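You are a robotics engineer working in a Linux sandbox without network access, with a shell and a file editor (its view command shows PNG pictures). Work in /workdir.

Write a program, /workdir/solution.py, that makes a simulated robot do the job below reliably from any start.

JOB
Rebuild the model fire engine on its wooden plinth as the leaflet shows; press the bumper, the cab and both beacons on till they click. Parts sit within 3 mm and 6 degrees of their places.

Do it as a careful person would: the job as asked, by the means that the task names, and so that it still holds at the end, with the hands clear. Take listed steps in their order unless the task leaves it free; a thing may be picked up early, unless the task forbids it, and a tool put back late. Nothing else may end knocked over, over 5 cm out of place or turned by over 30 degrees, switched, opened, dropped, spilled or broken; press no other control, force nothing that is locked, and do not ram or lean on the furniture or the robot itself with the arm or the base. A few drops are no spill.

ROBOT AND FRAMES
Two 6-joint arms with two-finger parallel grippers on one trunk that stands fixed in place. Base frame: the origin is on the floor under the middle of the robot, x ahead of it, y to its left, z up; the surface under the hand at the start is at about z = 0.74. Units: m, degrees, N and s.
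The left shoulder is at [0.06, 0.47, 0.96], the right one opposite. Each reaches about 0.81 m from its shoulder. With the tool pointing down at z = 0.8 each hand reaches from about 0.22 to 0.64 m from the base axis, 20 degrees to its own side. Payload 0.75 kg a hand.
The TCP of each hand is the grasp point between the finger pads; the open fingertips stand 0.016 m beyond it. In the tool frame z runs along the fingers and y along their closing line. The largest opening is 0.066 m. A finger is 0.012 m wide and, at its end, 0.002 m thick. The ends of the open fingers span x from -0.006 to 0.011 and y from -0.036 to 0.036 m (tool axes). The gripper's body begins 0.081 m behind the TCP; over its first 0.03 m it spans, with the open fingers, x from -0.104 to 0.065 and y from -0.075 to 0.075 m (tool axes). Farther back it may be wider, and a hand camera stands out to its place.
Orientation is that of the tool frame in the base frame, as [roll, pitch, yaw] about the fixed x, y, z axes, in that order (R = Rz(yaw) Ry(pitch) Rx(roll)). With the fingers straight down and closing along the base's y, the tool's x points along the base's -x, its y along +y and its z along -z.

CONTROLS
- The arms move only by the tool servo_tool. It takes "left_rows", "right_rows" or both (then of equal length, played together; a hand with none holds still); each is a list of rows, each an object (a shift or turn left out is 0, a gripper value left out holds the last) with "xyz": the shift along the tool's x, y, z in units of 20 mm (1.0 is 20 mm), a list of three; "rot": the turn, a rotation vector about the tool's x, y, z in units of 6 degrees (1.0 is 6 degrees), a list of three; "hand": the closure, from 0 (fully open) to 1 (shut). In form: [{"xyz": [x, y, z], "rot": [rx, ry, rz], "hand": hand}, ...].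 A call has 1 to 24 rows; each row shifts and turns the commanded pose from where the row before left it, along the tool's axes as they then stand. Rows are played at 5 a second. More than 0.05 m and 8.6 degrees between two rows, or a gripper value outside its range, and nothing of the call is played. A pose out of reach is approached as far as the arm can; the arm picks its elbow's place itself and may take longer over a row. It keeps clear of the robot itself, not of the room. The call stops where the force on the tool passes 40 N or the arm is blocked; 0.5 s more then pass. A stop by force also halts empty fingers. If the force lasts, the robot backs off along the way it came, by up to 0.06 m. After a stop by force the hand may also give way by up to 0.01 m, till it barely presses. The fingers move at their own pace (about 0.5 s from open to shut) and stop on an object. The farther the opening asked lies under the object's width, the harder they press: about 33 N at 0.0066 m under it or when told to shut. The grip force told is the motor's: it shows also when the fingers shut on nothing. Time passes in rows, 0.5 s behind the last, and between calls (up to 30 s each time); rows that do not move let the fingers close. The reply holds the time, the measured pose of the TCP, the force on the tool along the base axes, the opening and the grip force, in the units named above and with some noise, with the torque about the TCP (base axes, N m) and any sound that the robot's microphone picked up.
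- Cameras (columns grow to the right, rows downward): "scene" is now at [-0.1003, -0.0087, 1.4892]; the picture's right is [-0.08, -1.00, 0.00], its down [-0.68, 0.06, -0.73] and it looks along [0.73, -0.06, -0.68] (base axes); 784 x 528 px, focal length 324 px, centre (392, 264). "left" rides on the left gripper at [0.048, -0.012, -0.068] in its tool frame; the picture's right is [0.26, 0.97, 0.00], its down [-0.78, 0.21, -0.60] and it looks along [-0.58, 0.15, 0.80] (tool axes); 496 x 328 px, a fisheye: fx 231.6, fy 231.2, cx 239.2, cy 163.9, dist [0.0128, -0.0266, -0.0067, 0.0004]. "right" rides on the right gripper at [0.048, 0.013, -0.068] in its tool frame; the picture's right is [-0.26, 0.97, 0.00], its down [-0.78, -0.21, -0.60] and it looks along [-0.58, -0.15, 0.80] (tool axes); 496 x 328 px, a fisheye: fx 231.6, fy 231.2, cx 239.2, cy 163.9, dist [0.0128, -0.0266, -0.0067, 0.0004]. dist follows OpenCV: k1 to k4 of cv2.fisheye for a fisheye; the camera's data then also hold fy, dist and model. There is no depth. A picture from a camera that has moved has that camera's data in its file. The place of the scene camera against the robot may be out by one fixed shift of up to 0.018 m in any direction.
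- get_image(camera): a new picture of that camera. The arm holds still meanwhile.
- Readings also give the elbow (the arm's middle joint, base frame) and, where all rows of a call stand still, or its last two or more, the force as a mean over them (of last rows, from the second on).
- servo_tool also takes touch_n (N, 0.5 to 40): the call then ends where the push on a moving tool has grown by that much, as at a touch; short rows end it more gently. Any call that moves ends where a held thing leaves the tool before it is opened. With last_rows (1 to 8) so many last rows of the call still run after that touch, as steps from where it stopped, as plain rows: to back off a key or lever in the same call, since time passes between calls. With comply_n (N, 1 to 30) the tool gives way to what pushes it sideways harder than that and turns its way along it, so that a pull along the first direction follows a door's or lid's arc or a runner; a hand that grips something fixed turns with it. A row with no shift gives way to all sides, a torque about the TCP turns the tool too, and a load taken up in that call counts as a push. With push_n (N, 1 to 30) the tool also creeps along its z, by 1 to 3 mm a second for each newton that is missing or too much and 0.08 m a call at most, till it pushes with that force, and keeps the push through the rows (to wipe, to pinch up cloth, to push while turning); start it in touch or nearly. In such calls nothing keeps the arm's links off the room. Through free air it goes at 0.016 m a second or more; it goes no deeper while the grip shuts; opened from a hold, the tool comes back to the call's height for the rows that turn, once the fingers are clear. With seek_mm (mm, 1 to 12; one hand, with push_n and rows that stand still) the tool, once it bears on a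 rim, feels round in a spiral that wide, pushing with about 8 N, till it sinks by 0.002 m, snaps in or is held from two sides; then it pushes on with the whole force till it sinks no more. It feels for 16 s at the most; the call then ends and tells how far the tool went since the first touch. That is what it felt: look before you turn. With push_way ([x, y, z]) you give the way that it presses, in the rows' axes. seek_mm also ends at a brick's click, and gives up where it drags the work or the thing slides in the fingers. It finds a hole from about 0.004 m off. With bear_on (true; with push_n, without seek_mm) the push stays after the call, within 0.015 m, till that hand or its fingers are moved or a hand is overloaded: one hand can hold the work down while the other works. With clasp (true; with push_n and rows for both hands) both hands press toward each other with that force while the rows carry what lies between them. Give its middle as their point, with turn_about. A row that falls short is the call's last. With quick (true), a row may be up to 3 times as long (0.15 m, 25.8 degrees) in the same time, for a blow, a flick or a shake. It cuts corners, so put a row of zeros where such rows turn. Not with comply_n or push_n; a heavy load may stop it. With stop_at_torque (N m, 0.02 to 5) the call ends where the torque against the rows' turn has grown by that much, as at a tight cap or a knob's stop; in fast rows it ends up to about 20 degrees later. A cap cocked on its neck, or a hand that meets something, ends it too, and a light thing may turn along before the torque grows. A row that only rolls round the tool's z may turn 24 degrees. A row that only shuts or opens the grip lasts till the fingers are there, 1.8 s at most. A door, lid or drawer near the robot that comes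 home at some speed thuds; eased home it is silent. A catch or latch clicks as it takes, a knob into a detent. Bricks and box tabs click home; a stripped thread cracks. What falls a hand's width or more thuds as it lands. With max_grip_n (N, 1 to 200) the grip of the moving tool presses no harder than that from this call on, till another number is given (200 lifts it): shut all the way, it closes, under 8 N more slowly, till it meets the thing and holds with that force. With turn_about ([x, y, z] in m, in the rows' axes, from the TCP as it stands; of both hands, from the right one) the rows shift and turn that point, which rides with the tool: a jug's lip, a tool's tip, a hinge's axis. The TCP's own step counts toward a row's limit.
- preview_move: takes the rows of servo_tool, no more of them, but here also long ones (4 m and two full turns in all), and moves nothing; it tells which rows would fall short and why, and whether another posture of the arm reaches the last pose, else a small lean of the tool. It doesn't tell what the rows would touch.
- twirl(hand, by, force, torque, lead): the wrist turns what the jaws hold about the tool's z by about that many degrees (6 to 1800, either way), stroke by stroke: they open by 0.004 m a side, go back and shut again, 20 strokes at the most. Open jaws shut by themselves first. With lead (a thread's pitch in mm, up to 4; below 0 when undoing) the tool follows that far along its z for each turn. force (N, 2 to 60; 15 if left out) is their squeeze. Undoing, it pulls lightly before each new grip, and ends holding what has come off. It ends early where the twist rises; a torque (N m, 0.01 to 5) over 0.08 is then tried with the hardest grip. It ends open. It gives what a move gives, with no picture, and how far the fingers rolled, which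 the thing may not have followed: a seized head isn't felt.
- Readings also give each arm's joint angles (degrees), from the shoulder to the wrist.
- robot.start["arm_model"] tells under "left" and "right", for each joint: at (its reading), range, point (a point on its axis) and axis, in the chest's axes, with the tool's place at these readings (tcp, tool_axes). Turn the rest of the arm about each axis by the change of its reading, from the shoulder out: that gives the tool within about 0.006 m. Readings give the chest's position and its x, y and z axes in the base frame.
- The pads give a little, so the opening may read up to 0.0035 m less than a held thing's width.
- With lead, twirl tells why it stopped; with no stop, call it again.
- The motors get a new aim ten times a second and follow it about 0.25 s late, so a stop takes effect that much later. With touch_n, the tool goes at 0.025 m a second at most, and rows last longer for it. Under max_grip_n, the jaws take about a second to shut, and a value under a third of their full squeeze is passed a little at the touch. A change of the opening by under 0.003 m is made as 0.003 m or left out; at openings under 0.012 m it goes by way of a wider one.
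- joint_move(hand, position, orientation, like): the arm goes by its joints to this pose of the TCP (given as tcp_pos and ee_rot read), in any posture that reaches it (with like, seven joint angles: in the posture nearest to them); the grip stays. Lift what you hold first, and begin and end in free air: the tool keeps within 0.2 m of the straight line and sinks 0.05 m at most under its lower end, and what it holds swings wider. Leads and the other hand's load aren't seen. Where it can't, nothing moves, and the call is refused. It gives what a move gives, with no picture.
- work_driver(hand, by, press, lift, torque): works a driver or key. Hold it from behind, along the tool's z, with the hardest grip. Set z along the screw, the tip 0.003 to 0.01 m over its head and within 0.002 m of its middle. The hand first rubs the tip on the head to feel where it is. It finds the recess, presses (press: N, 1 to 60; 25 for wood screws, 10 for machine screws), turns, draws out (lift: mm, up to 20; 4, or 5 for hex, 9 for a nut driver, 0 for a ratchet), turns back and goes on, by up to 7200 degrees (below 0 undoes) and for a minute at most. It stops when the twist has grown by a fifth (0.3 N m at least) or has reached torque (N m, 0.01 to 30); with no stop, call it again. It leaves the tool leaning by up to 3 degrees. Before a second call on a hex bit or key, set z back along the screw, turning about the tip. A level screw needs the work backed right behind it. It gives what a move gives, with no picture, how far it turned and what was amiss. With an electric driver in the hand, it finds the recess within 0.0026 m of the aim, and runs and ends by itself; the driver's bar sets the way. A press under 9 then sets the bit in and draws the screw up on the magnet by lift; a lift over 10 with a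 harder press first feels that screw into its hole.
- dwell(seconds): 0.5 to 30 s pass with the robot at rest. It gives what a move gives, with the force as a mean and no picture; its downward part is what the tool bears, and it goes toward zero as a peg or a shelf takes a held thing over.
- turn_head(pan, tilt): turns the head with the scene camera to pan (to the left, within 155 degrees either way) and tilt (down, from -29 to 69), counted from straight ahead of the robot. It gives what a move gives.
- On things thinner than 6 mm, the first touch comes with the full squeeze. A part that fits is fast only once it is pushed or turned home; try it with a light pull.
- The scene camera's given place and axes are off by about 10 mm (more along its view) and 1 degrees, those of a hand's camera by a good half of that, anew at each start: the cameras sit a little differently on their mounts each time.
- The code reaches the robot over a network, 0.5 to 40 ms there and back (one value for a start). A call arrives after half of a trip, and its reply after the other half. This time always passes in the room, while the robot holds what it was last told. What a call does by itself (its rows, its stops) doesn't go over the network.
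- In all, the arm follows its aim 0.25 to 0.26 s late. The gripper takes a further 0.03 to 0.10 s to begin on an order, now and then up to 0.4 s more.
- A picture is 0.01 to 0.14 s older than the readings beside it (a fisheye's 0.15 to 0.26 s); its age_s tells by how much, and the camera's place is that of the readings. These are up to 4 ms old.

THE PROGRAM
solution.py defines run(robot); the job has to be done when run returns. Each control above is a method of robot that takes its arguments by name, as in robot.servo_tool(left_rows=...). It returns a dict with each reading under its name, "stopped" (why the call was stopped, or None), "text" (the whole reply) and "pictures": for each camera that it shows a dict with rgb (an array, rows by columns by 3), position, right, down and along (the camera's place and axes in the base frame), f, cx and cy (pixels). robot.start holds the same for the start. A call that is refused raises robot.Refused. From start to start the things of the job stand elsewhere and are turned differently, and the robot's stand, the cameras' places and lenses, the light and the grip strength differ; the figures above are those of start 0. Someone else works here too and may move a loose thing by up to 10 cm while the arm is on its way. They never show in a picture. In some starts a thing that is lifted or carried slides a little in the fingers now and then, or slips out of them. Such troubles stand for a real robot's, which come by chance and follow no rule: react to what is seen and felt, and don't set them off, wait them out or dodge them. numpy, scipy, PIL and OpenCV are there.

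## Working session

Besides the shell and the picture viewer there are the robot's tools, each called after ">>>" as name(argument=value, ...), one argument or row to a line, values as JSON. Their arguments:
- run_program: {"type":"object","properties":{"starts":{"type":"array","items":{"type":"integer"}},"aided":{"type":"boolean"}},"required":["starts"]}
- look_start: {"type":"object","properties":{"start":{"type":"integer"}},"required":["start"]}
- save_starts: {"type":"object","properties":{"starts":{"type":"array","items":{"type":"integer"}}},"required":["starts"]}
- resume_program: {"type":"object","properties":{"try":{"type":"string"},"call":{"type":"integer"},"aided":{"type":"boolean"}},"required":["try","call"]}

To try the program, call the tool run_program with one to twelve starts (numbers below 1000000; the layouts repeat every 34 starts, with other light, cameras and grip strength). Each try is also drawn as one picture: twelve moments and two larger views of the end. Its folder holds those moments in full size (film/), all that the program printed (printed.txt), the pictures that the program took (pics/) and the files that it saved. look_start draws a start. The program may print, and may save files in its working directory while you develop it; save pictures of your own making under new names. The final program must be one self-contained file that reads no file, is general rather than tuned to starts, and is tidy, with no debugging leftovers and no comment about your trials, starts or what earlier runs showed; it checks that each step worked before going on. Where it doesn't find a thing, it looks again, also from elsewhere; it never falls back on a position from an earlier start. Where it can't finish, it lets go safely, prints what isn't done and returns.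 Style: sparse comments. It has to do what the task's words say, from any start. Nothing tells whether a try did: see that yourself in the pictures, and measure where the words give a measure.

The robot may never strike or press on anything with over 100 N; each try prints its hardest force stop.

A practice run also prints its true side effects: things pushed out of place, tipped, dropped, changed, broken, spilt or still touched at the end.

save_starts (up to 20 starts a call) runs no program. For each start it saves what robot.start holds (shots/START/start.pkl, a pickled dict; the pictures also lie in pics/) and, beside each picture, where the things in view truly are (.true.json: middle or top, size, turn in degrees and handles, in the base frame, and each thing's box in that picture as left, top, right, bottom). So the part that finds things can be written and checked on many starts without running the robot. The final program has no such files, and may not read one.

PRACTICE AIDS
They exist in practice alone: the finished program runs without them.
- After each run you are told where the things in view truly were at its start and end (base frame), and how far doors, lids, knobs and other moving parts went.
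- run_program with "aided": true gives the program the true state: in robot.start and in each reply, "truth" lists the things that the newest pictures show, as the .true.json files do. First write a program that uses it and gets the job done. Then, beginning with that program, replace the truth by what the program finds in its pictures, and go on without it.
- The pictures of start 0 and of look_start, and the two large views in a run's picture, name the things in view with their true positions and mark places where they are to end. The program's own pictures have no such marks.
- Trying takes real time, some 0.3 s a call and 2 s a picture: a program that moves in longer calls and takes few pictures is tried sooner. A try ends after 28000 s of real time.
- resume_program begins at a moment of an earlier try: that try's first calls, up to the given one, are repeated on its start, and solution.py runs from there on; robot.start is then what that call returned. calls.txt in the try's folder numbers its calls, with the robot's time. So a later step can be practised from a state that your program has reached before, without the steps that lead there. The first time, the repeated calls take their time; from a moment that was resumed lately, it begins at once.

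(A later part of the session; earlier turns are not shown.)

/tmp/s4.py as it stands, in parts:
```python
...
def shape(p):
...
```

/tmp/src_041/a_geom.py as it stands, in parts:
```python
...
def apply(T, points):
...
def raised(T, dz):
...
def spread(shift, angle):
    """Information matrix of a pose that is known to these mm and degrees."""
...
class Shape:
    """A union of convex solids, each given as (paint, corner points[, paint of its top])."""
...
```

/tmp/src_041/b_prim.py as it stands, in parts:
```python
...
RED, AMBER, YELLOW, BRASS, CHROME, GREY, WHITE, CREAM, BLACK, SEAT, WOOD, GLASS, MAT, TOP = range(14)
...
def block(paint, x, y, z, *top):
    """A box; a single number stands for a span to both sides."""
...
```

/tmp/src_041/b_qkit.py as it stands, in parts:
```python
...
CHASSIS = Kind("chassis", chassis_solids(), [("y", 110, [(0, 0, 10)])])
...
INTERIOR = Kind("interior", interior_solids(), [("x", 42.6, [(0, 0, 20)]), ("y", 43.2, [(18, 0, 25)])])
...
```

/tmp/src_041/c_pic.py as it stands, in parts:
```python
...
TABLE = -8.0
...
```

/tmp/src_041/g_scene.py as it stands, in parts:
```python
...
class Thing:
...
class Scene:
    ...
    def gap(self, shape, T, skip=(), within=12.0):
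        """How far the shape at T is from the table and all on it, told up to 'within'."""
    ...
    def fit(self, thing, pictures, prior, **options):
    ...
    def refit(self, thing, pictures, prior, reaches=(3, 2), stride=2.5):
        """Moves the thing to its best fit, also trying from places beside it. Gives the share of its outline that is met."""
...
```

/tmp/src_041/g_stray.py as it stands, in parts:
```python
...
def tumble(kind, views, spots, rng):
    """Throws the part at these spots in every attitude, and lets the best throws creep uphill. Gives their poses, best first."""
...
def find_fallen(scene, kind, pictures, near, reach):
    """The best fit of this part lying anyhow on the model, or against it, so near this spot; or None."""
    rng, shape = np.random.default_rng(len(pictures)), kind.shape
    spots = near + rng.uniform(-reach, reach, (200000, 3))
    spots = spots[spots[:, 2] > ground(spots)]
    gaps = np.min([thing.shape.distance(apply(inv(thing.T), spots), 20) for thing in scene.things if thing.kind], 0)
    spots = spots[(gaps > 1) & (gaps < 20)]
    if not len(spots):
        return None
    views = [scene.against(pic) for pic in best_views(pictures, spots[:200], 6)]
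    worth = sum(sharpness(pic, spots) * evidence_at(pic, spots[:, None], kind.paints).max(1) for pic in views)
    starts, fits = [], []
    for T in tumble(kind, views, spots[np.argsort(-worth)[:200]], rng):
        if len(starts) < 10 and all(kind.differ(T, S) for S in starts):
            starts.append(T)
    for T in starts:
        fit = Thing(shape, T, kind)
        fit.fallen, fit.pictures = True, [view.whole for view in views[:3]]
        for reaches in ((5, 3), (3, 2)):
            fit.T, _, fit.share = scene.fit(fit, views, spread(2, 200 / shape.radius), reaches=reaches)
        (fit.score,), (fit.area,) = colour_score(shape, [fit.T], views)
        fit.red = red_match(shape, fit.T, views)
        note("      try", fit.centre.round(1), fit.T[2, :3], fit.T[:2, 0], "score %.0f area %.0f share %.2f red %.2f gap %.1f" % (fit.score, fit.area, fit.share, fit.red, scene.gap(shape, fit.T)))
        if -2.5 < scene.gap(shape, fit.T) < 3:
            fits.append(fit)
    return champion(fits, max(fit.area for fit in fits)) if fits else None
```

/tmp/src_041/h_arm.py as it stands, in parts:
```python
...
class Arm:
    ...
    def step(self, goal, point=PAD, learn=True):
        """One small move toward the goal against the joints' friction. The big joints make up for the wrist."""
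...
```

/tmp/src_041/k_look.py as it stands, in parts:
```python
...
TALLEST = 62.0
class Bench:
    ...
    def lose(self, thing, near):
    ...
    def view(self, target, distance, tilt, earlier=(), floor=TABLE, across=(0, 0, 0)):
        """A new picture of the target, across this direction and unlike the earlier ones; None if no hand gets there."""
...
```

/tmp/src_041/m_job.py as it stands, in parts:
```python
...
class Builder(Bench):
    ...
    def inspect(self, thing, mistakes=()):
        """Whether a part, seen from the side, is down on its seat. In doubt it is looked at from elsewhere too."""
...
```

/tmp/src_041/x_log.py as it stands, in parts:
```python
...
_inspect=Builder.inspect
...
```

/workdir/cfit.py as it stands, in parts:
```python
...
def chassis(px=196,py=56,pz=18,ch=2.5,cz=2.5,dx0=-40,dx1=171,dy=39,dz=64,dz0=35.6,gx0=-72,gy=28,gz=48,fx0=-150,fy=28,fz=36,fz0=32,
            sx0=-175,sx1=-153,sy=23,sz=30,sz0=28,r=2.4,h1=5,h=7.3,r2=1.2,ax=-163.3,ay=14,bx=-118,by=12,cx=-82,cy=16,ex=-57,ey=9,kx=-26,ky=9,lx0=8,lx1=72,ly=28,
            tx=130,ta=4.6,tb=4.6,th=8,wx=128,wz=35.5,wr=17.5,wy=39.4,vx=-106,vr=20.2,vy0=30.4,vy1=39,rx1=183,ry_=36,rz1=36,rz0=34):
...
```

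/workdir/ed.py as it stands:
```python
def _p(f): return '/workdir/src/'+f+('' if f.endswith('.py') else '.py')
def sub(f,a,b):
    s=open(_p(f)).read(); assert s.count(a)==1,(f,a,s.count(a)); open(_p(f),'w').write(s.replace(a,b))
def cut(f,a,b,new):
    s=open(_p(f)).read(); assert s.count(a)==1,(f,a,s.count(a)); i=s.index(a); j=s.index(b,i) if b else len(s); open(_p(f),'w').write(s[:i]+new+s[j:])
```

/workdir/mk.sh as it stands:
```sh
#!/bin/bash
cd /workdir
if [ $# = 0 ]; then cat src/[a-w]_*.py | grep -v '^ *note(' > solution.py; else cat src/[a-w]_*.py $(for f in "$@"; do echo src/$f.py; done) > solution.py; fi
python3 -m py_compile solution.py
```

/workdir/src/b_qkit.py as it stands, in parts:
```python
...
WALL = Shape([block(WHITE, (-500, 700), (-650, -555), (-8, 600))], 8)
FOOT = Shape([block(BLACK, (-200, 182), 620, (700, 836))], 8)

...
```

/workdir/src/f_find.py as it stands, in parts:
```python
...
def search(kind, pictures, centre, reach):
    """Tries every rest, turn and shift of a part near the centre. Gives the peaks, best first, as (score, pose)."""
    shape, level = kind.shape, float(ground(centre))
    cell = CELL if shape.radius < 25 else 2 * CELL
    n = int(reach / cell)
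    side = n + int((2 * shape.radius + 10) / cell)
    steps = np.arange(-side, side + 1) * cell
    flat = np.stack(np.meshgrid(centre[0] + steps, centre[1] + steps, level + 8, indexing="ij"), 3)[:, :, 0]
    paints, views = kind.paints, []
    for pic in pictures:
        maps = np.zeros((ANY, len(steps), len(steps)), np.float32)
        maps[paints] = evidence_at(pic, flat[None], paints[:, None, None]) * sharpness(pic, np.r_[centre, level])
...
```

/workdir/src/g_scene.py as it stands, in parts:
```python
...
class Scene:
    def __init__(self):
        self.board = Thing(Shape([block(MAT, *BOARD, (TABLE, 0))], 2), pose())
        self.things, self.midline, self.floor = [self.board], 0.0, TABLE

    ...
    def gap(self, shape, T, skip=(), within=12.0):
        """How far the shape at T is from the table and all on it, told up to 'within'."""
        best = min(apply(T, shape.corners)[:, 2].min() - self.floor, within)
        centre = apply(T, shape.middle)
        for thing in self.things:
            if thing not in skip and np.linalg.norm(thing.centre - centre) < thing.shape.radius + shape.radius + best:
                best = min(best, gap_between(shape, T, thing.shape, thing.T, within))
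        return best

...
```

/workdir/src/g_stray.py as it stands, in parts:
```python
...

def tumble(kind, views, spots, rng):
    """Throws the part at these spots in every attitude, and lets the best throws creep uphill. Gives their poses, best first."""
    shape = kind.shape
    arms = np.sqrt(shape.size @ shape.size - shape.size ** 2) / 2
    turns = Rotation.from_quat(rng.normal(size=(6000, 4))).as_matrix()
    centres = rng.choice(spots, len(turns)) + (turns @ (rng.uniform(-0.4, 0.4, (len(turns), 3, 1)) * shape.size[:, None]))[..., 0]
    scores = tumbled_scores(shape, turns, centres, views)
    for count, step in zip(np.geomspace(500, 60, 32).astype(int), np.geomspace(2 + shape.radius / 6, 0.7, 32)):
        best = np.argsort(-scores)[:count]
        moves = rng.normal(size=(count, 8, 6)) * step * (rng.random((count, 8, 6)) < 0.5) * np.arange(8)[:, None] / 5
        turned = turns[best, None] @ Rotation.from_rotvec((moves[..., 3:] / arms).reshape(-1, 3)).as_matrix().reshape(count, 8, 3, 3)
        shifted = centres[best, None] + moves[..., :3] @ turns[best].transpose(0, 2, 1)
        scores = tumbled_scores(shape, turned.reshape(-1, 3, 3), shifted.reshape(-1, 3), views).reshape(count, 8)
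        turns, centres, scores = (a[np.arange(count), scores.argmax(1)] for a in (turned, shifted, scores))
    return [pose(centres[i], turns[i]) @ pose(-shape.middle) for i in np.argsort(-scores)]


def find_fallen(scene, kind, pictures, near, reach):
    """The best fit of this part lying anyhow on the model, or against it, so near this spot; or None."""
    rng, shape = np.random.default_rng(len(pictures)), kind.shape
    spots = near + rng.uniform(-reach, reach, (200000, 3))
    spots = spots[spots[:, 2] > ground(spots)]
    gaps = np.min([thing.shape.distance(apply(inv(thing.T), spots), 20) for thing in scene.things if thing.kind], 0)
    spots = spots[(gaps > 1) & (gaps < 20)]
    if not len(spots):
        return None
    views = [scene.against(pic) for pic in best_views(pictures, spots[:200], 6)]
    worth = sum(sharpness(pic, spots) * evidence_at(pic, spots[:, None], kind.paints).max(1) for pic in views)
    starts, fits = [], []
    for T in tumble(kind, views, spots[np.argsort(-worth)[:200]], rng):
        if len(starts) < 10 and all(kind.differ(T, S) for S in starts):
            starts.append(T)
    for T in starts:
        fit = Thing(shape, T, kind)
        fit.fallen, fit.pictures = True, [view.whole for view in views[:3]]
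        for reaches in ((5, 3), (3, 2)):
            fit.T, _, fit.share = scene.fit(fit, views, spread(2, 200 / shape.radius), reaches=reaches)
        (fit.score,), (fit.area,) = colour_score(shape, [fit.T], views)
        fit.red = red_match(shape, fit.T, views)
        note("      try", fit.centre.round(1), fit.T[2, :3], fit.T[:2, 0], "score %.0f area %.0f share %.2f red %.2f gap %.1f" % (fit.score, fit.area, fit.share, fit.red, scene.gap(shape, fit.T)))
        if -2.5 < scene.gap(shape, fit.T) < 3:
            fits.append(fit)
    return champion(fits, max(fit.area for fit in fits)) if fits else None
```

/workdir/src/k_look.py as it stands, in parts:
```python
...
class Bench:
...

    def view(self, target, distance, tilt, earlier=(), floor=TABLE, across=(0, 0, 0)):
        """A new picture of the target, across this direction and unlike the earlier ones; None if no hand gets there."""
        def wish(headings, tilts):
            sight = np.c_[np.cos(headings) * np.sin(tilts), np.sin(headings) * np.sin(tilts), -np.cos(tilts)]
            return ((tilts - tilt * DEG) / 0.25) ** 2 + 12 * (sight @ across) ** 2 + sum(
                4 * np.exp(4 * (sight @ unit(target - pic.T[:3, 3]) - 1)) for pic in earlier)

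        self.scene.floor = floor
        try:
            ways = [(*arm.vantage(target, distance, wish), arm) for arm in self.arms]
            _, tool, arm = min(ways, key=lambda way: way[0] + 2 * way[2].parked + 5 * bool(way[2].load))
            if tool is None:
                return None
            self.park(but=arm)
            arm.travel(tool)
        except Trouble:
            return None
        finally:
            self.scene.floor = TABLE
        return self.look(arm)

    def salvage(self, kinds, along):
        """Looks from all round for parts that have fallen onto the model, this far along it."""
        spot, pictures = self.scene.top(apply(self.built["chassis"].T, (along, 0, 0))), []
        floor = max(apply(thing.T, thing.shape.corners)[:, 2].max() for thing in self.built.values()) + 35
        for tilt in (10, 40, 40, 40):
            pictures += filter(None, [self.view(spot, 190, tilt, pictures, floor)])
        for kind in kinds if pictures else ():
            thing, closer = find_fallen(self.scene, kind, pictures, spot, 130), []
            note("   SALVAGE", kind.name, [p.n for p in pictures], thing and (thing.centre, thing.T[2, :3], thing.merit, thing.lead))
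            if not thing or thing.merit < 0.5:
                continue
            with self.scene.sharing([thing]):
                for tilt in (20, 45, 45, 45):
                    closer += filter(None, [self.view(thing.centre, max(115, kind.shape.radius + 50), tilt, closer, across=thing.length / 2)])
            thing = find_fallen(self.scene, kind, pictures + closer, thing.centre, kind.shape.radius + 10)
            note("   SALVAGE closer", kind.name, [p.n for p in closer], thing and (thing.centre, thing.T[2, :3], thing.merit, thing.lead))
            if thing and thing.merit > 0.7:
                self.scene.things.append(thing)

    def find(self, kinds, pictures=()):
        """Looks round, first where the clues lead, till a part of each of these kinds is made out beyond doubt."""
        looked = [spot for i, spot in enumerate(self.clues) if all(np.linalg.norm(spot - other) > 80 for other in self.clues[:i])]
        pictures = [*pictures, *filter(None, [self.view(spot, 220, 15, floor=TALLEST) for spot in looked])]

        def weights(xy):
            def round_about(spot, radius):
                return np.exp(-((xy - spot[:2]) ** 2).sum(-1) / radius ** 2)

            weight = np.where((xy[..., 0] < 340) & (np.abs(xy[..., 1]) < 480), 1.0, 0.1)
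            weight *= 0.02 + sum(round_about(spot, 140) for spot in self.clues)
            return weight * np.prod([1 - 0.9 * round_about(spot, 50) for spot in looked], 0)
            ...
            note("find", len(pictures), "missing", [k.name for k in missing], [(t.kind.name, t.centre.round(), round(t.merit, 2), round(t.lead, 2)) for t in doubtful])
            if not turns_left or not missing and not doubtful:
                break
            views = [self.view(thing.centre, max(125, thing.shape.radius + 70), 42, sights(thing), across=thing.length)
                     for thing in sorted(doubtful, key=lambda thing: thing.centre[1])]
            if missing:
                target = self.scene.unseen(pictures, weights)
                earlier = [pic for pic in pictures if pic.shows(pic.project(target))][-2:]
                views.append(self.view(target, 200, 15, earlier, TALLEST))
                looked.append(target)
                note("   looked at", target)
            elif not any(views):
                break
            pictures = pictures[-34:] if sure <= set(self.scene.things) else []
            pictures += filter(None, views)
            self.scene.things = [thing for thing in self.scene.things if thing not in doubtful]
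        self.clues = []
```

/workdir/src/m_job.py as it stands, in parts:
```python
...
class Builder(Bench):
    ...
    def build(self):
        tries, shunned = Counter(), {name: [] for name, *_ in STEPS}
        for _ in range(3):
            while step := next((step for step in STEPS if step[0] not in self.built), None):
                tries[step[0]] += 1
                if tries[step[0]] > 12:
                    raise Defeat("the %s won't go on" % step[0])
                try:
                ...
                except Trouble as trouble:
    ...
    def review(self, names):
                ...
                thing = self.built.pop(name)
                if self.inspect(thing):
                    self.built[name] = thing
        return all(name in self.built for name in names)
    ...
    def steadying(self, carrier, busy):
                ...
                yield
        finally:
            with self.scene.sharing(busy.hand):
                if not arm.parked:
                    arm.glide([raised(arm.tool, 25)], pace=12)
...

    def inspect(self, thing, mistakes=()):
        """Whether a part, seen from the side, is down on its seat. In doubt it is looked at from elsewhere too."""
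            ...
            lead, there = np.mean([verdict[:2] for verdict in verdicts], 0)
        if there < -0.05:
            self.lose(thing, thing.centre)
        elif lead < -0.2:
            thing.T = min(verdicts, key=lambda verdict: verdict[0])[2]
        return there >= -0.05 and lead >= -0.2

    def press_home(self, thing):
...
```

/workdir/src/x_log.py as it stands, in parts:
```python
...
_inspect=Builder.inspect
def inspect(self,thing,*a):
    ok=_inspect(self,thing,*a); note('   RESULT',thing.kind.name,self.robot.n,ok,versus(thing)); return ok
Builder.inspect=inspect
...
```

```bash
cd /workdir; cat > /tmp/e1.py <<'E'
from ed import *
sub('b_qkit',"FOOT = Shape(","HEADROOM = Shape([block(WHITE, 190, 55, (-150, 35))], 8)  # over the model's top, for whatever has fallen onto it\nFOOT = Shape(")
sub('g_scene',"self.things, self.midline, self.floor = [self.board], 0.0, TABLE","self.things, self.hazards, self.midline, self.floor = [self.board], [], 0.0, TABLE")
sub('g_scene',"""        for thing in self.things:
            if thing not in skip and np.linalg.norm(thing.centre - centre)""","""        for thing in self.things + self.hazards:
            if thing not in skip and np.linalg.norm(thing.centre - centre)""")
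sub('k_look','''    def view(self, target, distance, tilt, earlier=(), floor=TABLE, across=(0, 0, 0)):
        """A new picture of the target, across this direction and unlike the earlier ones; None if no hand gets there."""
''','''    def view(self, target, distance, tilt, earlier=(), wary=False, across=(0, 0, 0)):
        """A new picture of the target, across this direction and unlike the earlier ones; None if no hand gets there.

        A wary hand keeps high enough to pass over parts that haven't been found.
        """
''')
sub('k_look',"""        self.scene.floor = floor
        try:""","""        self.scene.floor = TALLEST if wary else TABLE
        if wary and self.built:
            top = max(apply(thing.T, thing.shape.corners)[:, 2].max() for thing in self.built.values())
            self.scene.hazards = [Thing(HEADROOM, raised(self.built["chassis"].T, top))]
        try:""")
sub('k_look',"""        finally:
            self.scene.floor = TABLE
""","""        finally:
            self.scene.floor, self.scene.hazards = TABLE, []
""")
sub('k_look',"""        floor = max(apply(thing.T, thing.shape.corners)[:, 2].max() for thing in self.built.values()) + 35
""","")
sub('k_look',"self.view(spot, 190, tilt, pictures, floor)","self.view(spot, 190, tilt, pictures, wary=True)")
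sub('k_look',"self.view(spot, 220, 15, floor=TALLEST)","self.view(spot, 220, 15, wary=True)")
sub('k_look',"self.view(target, 200, 15, earlier, TALLEST)","self.view(target, 200, 15, earlier, wary=True)")
sub('m_job',"if self.inspect(thing):\n                    self.built[name] = thing","if self.inspect(thing, trust=0.4):\n                    self.built[name] = thing")
sub('m_job',"def inspect(self, thing, mistakes=()):","def inspect(self, thing, mistakes=(), trust=0.0):")
sub('m_job',"""        if there < -0.05:
            self.lose(thing, thing.centre)
        elif lead < -0.2:
            thing.T = min(verdicts, key=lambda verdict: verdict[0])[2]
        return there >= -0.05 and lead >= -0.2
""","""        if there < -0.05 - trust / 2:
            self.lose(thing, thing.centre)
        elif lead < -0.2 - trust:
            thing.T = min(verdicts, key=lambda verdict: verdict[0])[2]
        else:
            return True
        return False
""")
sub('m_job',"if tries[step[0]] > 12:","if tries[step[0]] > 15:")
sub('g_stray',"for reaches in ((5, 3), (3, 2)):","for reaches in ((10, 7), (7, 5), (5, 3), (3, 2))[2 * (shape.radius < 25):]:")
sub('g_stray',"if -2.5 < scene.gap(shape, fit.T) < 3:","if scene.gap(shape, fit.T) < 3 and scene.gap(shape, fit.T, [thing for thing in scene.things if thing.kind is INTERIOR]) > -2.5:")
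sub('x_log',"def inspect(self,thing,*a):\n    ok=_inspect(self,thing,*a)","def inspect(self,thing,*a,**k):\n    ok=_inspect(self,thing,*a,**k)")
E
./py /tmp/e1.py; sed -i 's/shape.radius < 25/int(shape.radius < 25)/' src/g_stray.py; V=1 ./py sv.py 041_166 cab 72 115 77 130 125 126 127 128 2>&1 | tail -12 | cut -c1-150; V=1 ./py sv.py 041_164 "main boom" 65 -42 94 130 272 273 274 275 2>&1 | tail -12 | cut -c1-150;  V=1 ./py sv.py 041_164 "main boom" 65 -42 94 95 272 273 274 275 276 277 278 279 2>&1 | tail -12 | cut -c1-150
```

```text
      try [ 68.3 114.1  75.9] [0.29 0.01 0.96] [0.14 0.95] score 7509 area 11477 share 0.31 red 0.34 gap -26.6
      try [ 76.8 117.6  65.6] [ 0.33 -0.17 -0.93] [-0.06  0.94] score 7430 area 11141 share 0.32 red -0.06 gap -23.4
      try [ 76.2 106.6  75.5] [-0.75  0.33  0.57] [ 0.36 -0.55] score 5813 area 11268 share 0.27 red 0.02 gap -26.7
      try [ 69.5 114.5  66.3] [ 0.25 -0.4  -0.88] [0.06 0.97] score 6965 area 11344 share 0.30 red -0.01 gap -25.1
      try [ 83.7 113.8  71. ] [ 0.26  0.93 -0.27] [0.15 0.95] score 6839 area 11224 share 0.27 red -0.03 gap -26.5
      try [ 71.1 111.8  75.6] [0.35 0.03 0.94] [0.09 0.93] score 8019 area 10928 share 0.40 red 0.43 gap -26.6
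      try [ 72.2 115.5  77.5] [-0.19  0.46  0.87] [ 0.19 -0.96] score 6766 area 11892 share 0.30 red 0.06 gap -25.2
      try [ 76.8 120.4  68.2] [ 0.64 -0.7   0.32] [ 0.04 -0.77] score 6269 area 11251 share 0.28 red -0.01 gap -23.3
      try [ 79.5 110.7  67.6] [ 0.2   0.59 -0.78] [0.22 0.95] score 6102 area 10497 share 0.30 red -0.07 gap -26.4
      try [ 65.7 112.   72. ] [ 0.16  0.94 -0.3 ] [-0.16 -0.98] score 5819 area 12795 share 0.27 red 0.04 gap -25.0
7.7s
      try [ 64.9 -72.   83.4] [ 0.12  0.31 -0.94] [0.14 0.98] score 1018 area 8799 share 0.47 red 0.07 gap -3.5
      try [ 66.  -38.4  95.4] [0.12 0.01 0.99] [0.14 0.98] score 1470 area 7474 share 0.67 red 0.02 gap -0.2
      try [ 63.4 -82.6  90. ] [ 0.44  0.28 -0.86] [0.14 0.89] score -72 area 8642 share 0.33 red -0.00 gap -14.0
      try [ 77.3 -20.6 107.1] [ 0.21  0.55 -0.81] [0.24 0.95] score -350 area 6858 share 0.24 red -0.01 gap 4.6
      try [ 59.1 -82.2  86. ] [0.29 0.09 0.95] [0.15 0.94] score 191 area 8965 share 0.49 red -0.01 gap -12.8
      try [73.  16.2 96.1] [ 0.16 -0.14 -0.98] [0.15 0.98] score 613 area 3635 share 0.60 red -0.00 gap -1.0
      try [ 68.3 -55.3 104.7] [ 0.53  0.31 -0.79] [0.13 0.84] score -196 area 7830 share 0.30 red -0.01 gap -14.2
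      try [ 65.2 -29.   63.4] [ 0.2  -0.09 -0.97] [-0.1  -0.97] score 311 area 4705 share 0.43 red 0.03 gap -14.2
      try [ 81.9 -29.6  66.8] [-0.34  0.42 -0.84] [0.33 0.88] score 203 area 4256 share 0.36 red 0.05 gap -14.2
      try [ 68.7 -19.2  98.1] [-0.11 -0.09  0.99] [-0.14 -0.98] score 1149 area 5945 share 0.67 red -0.01 gap -0.7
7.4s
[ 66.04 -38.39  95.44] [0.12 0.01 0.99] merit 0.87 lead 0.02 share 0.67 score 1470 area 7474
      try [ 62.4 -63.8  92.3] [0.11 0.   0.99] [0.14 0.98] score 1898 area 17720 share 0.63 red 0.20 gap -0.3
      try [ 76.8  15.  121.4] [ 0.98  0.18 -0.13] [ 0.17 -0.14] score 729 area 2110 share 0.35 red -0.00 gap -13.6
      try [ 73.5  23.9 109.8] [-0.96  0.23  0.18] [ 0.15 -0.25] score 753 area 3177 share 0.18 red -0.02 gap -14.1
      try [ 75.3  20.1 114.3] [0.97 0.13 0.21] [0.13 0.21] score 888 area 3004 share 0.18 red 0.00 gap -13.7
      try [ 77.5  17.7 109.8] [ 0.99 -0.09  0.09] [0.01 0.13] score 432 area 3623 share 0.24 red -0.00 gap -14.2
      try [ 88.7  11.  162.8] [-0.98  0.18  0.01] [-0.12  0.13] score 281 area 2835 share 0.21 red 0.12 gap -6.0
      try [ 83.5  29.1 133.5] [-0.98  0.13 -0.16] [-0.18 -0.1 ] score 756 area 2856 share 0.25 red -0.06 gap -14.2
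      try [ 80.3  16.6 139.3] [-0.97  0.18  0.18] [-0.16  0.2 ] score 642 area 1947 share 0.37 red -0.07 gap -13.8
      try [ 63.5  28.9 174.8] [ 0.99 -0.15  0.07] [-0.13  0.1 ] score 574 area 1373 share 0.16 red -0.00 gap -5.0
      try [71.8 16.6 97.8] [0.92 0.29 0.25] [0.27 0.27] score 474 area 3697 share 0.27 red -0.01 gap -13.8
9.9s
[ 62.39 -63.78  92.34] [0.11 0.   0.99] merit 0.74 lead 1.00 share 0.63 score 1898 area 17720
```

```bash
cd /workdir; cat > /tmp/e1.py <<'E'
from ed import *
sub('g_stray','''def tumble(kind, views, spots, rng):
    """Throws the part at these spots in every attitude, and lets the best throws creep uphill. Gives their poses, best first."""
''','''def tumble(kind, views, spots, carried, rng):
    """Throws the part at these spots, turned anyhow or much as it was carried, and lets the best throws creep uphill.

    Gives their poses, best first.
    """
''')
sub('g_stray',"""    turns = Rotation.from_quat(rng.normal(size=(6000, 4))).as_matrix()
""","""    turns = carried @ Rotation.from_quat(rng.normal(size=(8000, 4)) + np.outer(np.arange(8000) % 2, [0, 0, 0, 10])).as_matrix()
""")
sub('g_stray',"tumble(kind, views, spots[np.argsort(-worth)[:200]], rng)","tumble(kind, views, spots[np.argsort(-worth)[:200]], chassis.T[:3, :3], rng)")
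sub('g_stray',"    starts, fits = [], []\n","    chassis, starts, fits = next(thing for thing in scene.things if thing.kind is CHASSIS), [], []\n")
sub('g_stray',"""        for reaches in ((10, 7), (7, 5), (5, 3), (3, 2))[2 * (int(shape.radius < 25)):]:
            fit.T, _, fit.share = scene.fit(fit, views, spread(2, 200 / shape.radius), reaches=reaches)
""","""        for reaches in ((5, 3), (3, 2)):
            fit.share = scene.refit(fit, views, spread(2, 200 / shape.radius), reaches, shape.radius / 8)
""")
E
./py /tmp/e1.py; V=1 ./py sv.py 041_166 cab 72 115 77 130 125 126 127 128 2>&1 | tail -12 | cut -c1-150; V=1 ./py sv.py 041_164 "main boom" 65 -42 94 130 272 273 274 275 2>&1 | tail -12 | cut -c1-150;  V=1 ./py sv.py 041_164 "main boom" 65 -42 94 95 272 273 274 275 276 277 278 279 2>&1 | tail -12 | cut -c1-150
```

```text
      try [ 72.3 115.2  75.3] [-0.36 -0.16  0.92] [-0.09 -0.93] score 8378 area 11731 share 0.33 red 0.51 gap -25.7
      try [ 75.8 108.5  73.3] [-0.74  0.38  0.55] [ 0.4  -0.54] score 5867 area 10969 share 0.21 red 0.00 gap -24.2
      try [ 72.5 112.3  78.9] [0.18 0.24 0.95] [-0.14 -0.97] score 6852 area 11774 share 0.27 red 0.00 gap -21.3
      try [ 76.8 108.7  69.8] [-0.65  0.48  0.59] [ 0.45 -0.61] score 5780 area 10772 share 0.25 red 0.08 gap -23.0
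      try [ 76.2 114.6  72.2] [-0.23  0.56  0.8 ] [ 0.27 -0.94] score 6617 area 11737 share 0.27 red 0.05 gap -25.4
      try [ 77.1 117.9  64.4] [ 0.35 -0.31  0.88] [ 0.27 -0.9 ] score 7045 area 11355 share 0.21 red 0.03 gap -23.7
      try [ 67.8 114.8  75.6] [-0.32 -0.19  0.93] [-0.06 -0.95] score 7982 area 12190 share 0.39 red 0.54 gap -26.6
      try [ 75.4 119.   59.4] [ 0.41 -0.47 -0.78] [0.1 0.9] score 6965 area 11145 share 0.22 red -0.03 gap -19.1
      try [ 74.3 116.4  67.9] [ 0.36 -0.35  0.86] [ 0.29 -0.89] score 7210 area 11875 share 0.20 red -0.01 gap -25.9
      try [ 78.4 115.7  72.8] [ 0.49 -0.78  0.39] [-0.06 -0.87] score 6235 area 11636 share 0.24 red -0.05 gap -23.1
13.7s
[ 72.47 112.26  78.92] [0.18 0.24 0.95] merit 0.85 lead 1.00 share 0.27 score 6852 area 11774
      try [ 65.5 -42.7  95. ] [-0.12  0.05  0.99] [-0.14 -0.98] score 1973 area 7446 share 0.70 red 0.50 gap -0.6
      try [ 65.5 -42.6  94.8] [-0.12  0.02  0.99] [-0.14 -0.98] score 1988 area 7437 share 0.72 red 0.50 gap -0.4
      try [ 67.  -32.4  96.1] [-0.12  0.04  0.99] [-0.14 -0.98] score 1688 area 6759 share 0.64 red 0.12 gap -0.7
      try [ 67.  -34.9  95.5] [-0.12  0.16  0.98] [-0.14 -0.98] score 1476 area 7198 share 0.53 red 0.25 gap -1.8
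      try [ 64.6 -50.9  86.7] [-0.12 -0.03 -0.99] [-0.14 -0.98] score 1374 area 7762 share 0.66 red 0.09 gap -0.5
      try [ 66.9 -33.4  95.6] [-0.11  0.05  0.99] [-0.14 -0.98] score 1686 area 6793 share 0.63 red 0.14 gap -0.8
      try [ 65.8 -42.8  94.5] [-0.11  0.11  0.99] [-0.14 -0.98] score 1630 area 7769 share 0.62 red 0.56 gap -1.5
      try [ 64.5 -49.8  94. ] [-0.12  0.04  0.99] [-0.14 -0.98] score 1551 area 7934 share 0.64 red 0.23 gap -0.6
      try [ 67.8 -26.2  96.9] [-0.12  0.05  0.99] [-0.14 -0.98] score 1535 area 6326 share 0.63 red 0.03 gap -0.6
      try [ 61.1 -76.8  77.3] [-0.28 -0.1  -0.96] [-0.15 -0.95] score 587 area 8349 share 0.42 red -0.00 gap -12.7
13.4s
[ 65.48 -42.64  94.82] [-0.12  0.02  0.99] merit 0.97 lead 0.32 share 0.72 score 1988 area 7437
      try [ 64.7 -47.9  94.2] [-0.11  0.03  0.99] [-0.14 -0.98] score 2439 area 17459 share 0.66 red 0.29 gap -0.6
      try [ 65.6 -42.7  94.8] [-0.11  0.08  0.99] [-0.14 -0.98] score 2550 area 17388 share 0.64 red 0.52 gap -1.1
      try [ 69.6 -23.5  97.6] [-0.09  0.3   0.95] [-0.15 -0.98] score 1302 area 14901 share 0.43 red -0.01 gap -3.5
      try [ 67.  -32.4  96. ] [-0.12  0.05  0.99] [-0.14 -0.98] score 2114 area 15742 share 0.63 red 0.12 gap -0.8
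      try [ 63.2 -58.2  93. ] [-0.11  0.03  0.99] [-0.14 -0.98] score 1814 area 18252 share 0.64 red 0.05 gap -0.6
      try [ 67.3 -29.7  96.3] [-0.11  0.01  0.99] [-0.14 -0.98] score 1902 area 14962 share 0.66 red 0.01 gap -0.4
      try [ 65.9 -50.   97.2] [-0.    0.3   0.95] [-0.14 -0.99] score 426 area 17645 share 0.31 red 0.08 gap -4.7
      try [ 62.1 -65.8  92.1] [-0.11 -0.02  0.99] [-0.14 -0.98] score 1111 area 18148 share 0.61 red 0.00 gap 0.0
      try [ 66.4 -45.7  88.3] [-0.26 -0.13  0.96] [-0.1  -0.96] score 894 area 15015 share 0.29 red 0.05 gap -11.9
      try [ 63.9  34.6 137.7] [ 0.94 -0.23  0.24] [-0.27  0.2 ] score 424 area 2280 share 0.21 red -0.00 gap -14.2
18.3s
[ 65.59 -42.66  94.84] [-0.11  0.08  0.99] merit 0.78 lead 0.12 share 0.64 score 2550 area 17388
```

```bash
cd /workdir && ./mk.sh x_log && wc -l solution.py src/*.py && time ./py fake2.py 11 2>&1 | tail -5
```

```text
  2795 solution.py
   225 src/a_geom.py
    30 src/b_prim.py
   278 src/b_qkit.py
   217 src/c_pic.py
   105 src/d_kin.py
    69 src/e_fit.py
    71 src/e_load.py
   177 src/f_find.py
   307 src/g_scene.py
    76 src/g_stray.py
   297 src/h_arm.py
   211 src/i_plan.py
   196 src/k_look.py
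   410 src/m_job.py
   126 src/x_log.py
     4 src/y1.py
    21 src/y2.py
  5615 total
No click was heard from the bumper.
No click was heard from the cab.
No click was heard from the beacon.
No click was heard from the beacon.
built 16 calls 1717 pictures 308 troubles []
real	3m9.367s
user	3m0.931s
sys	0m3.010s
```

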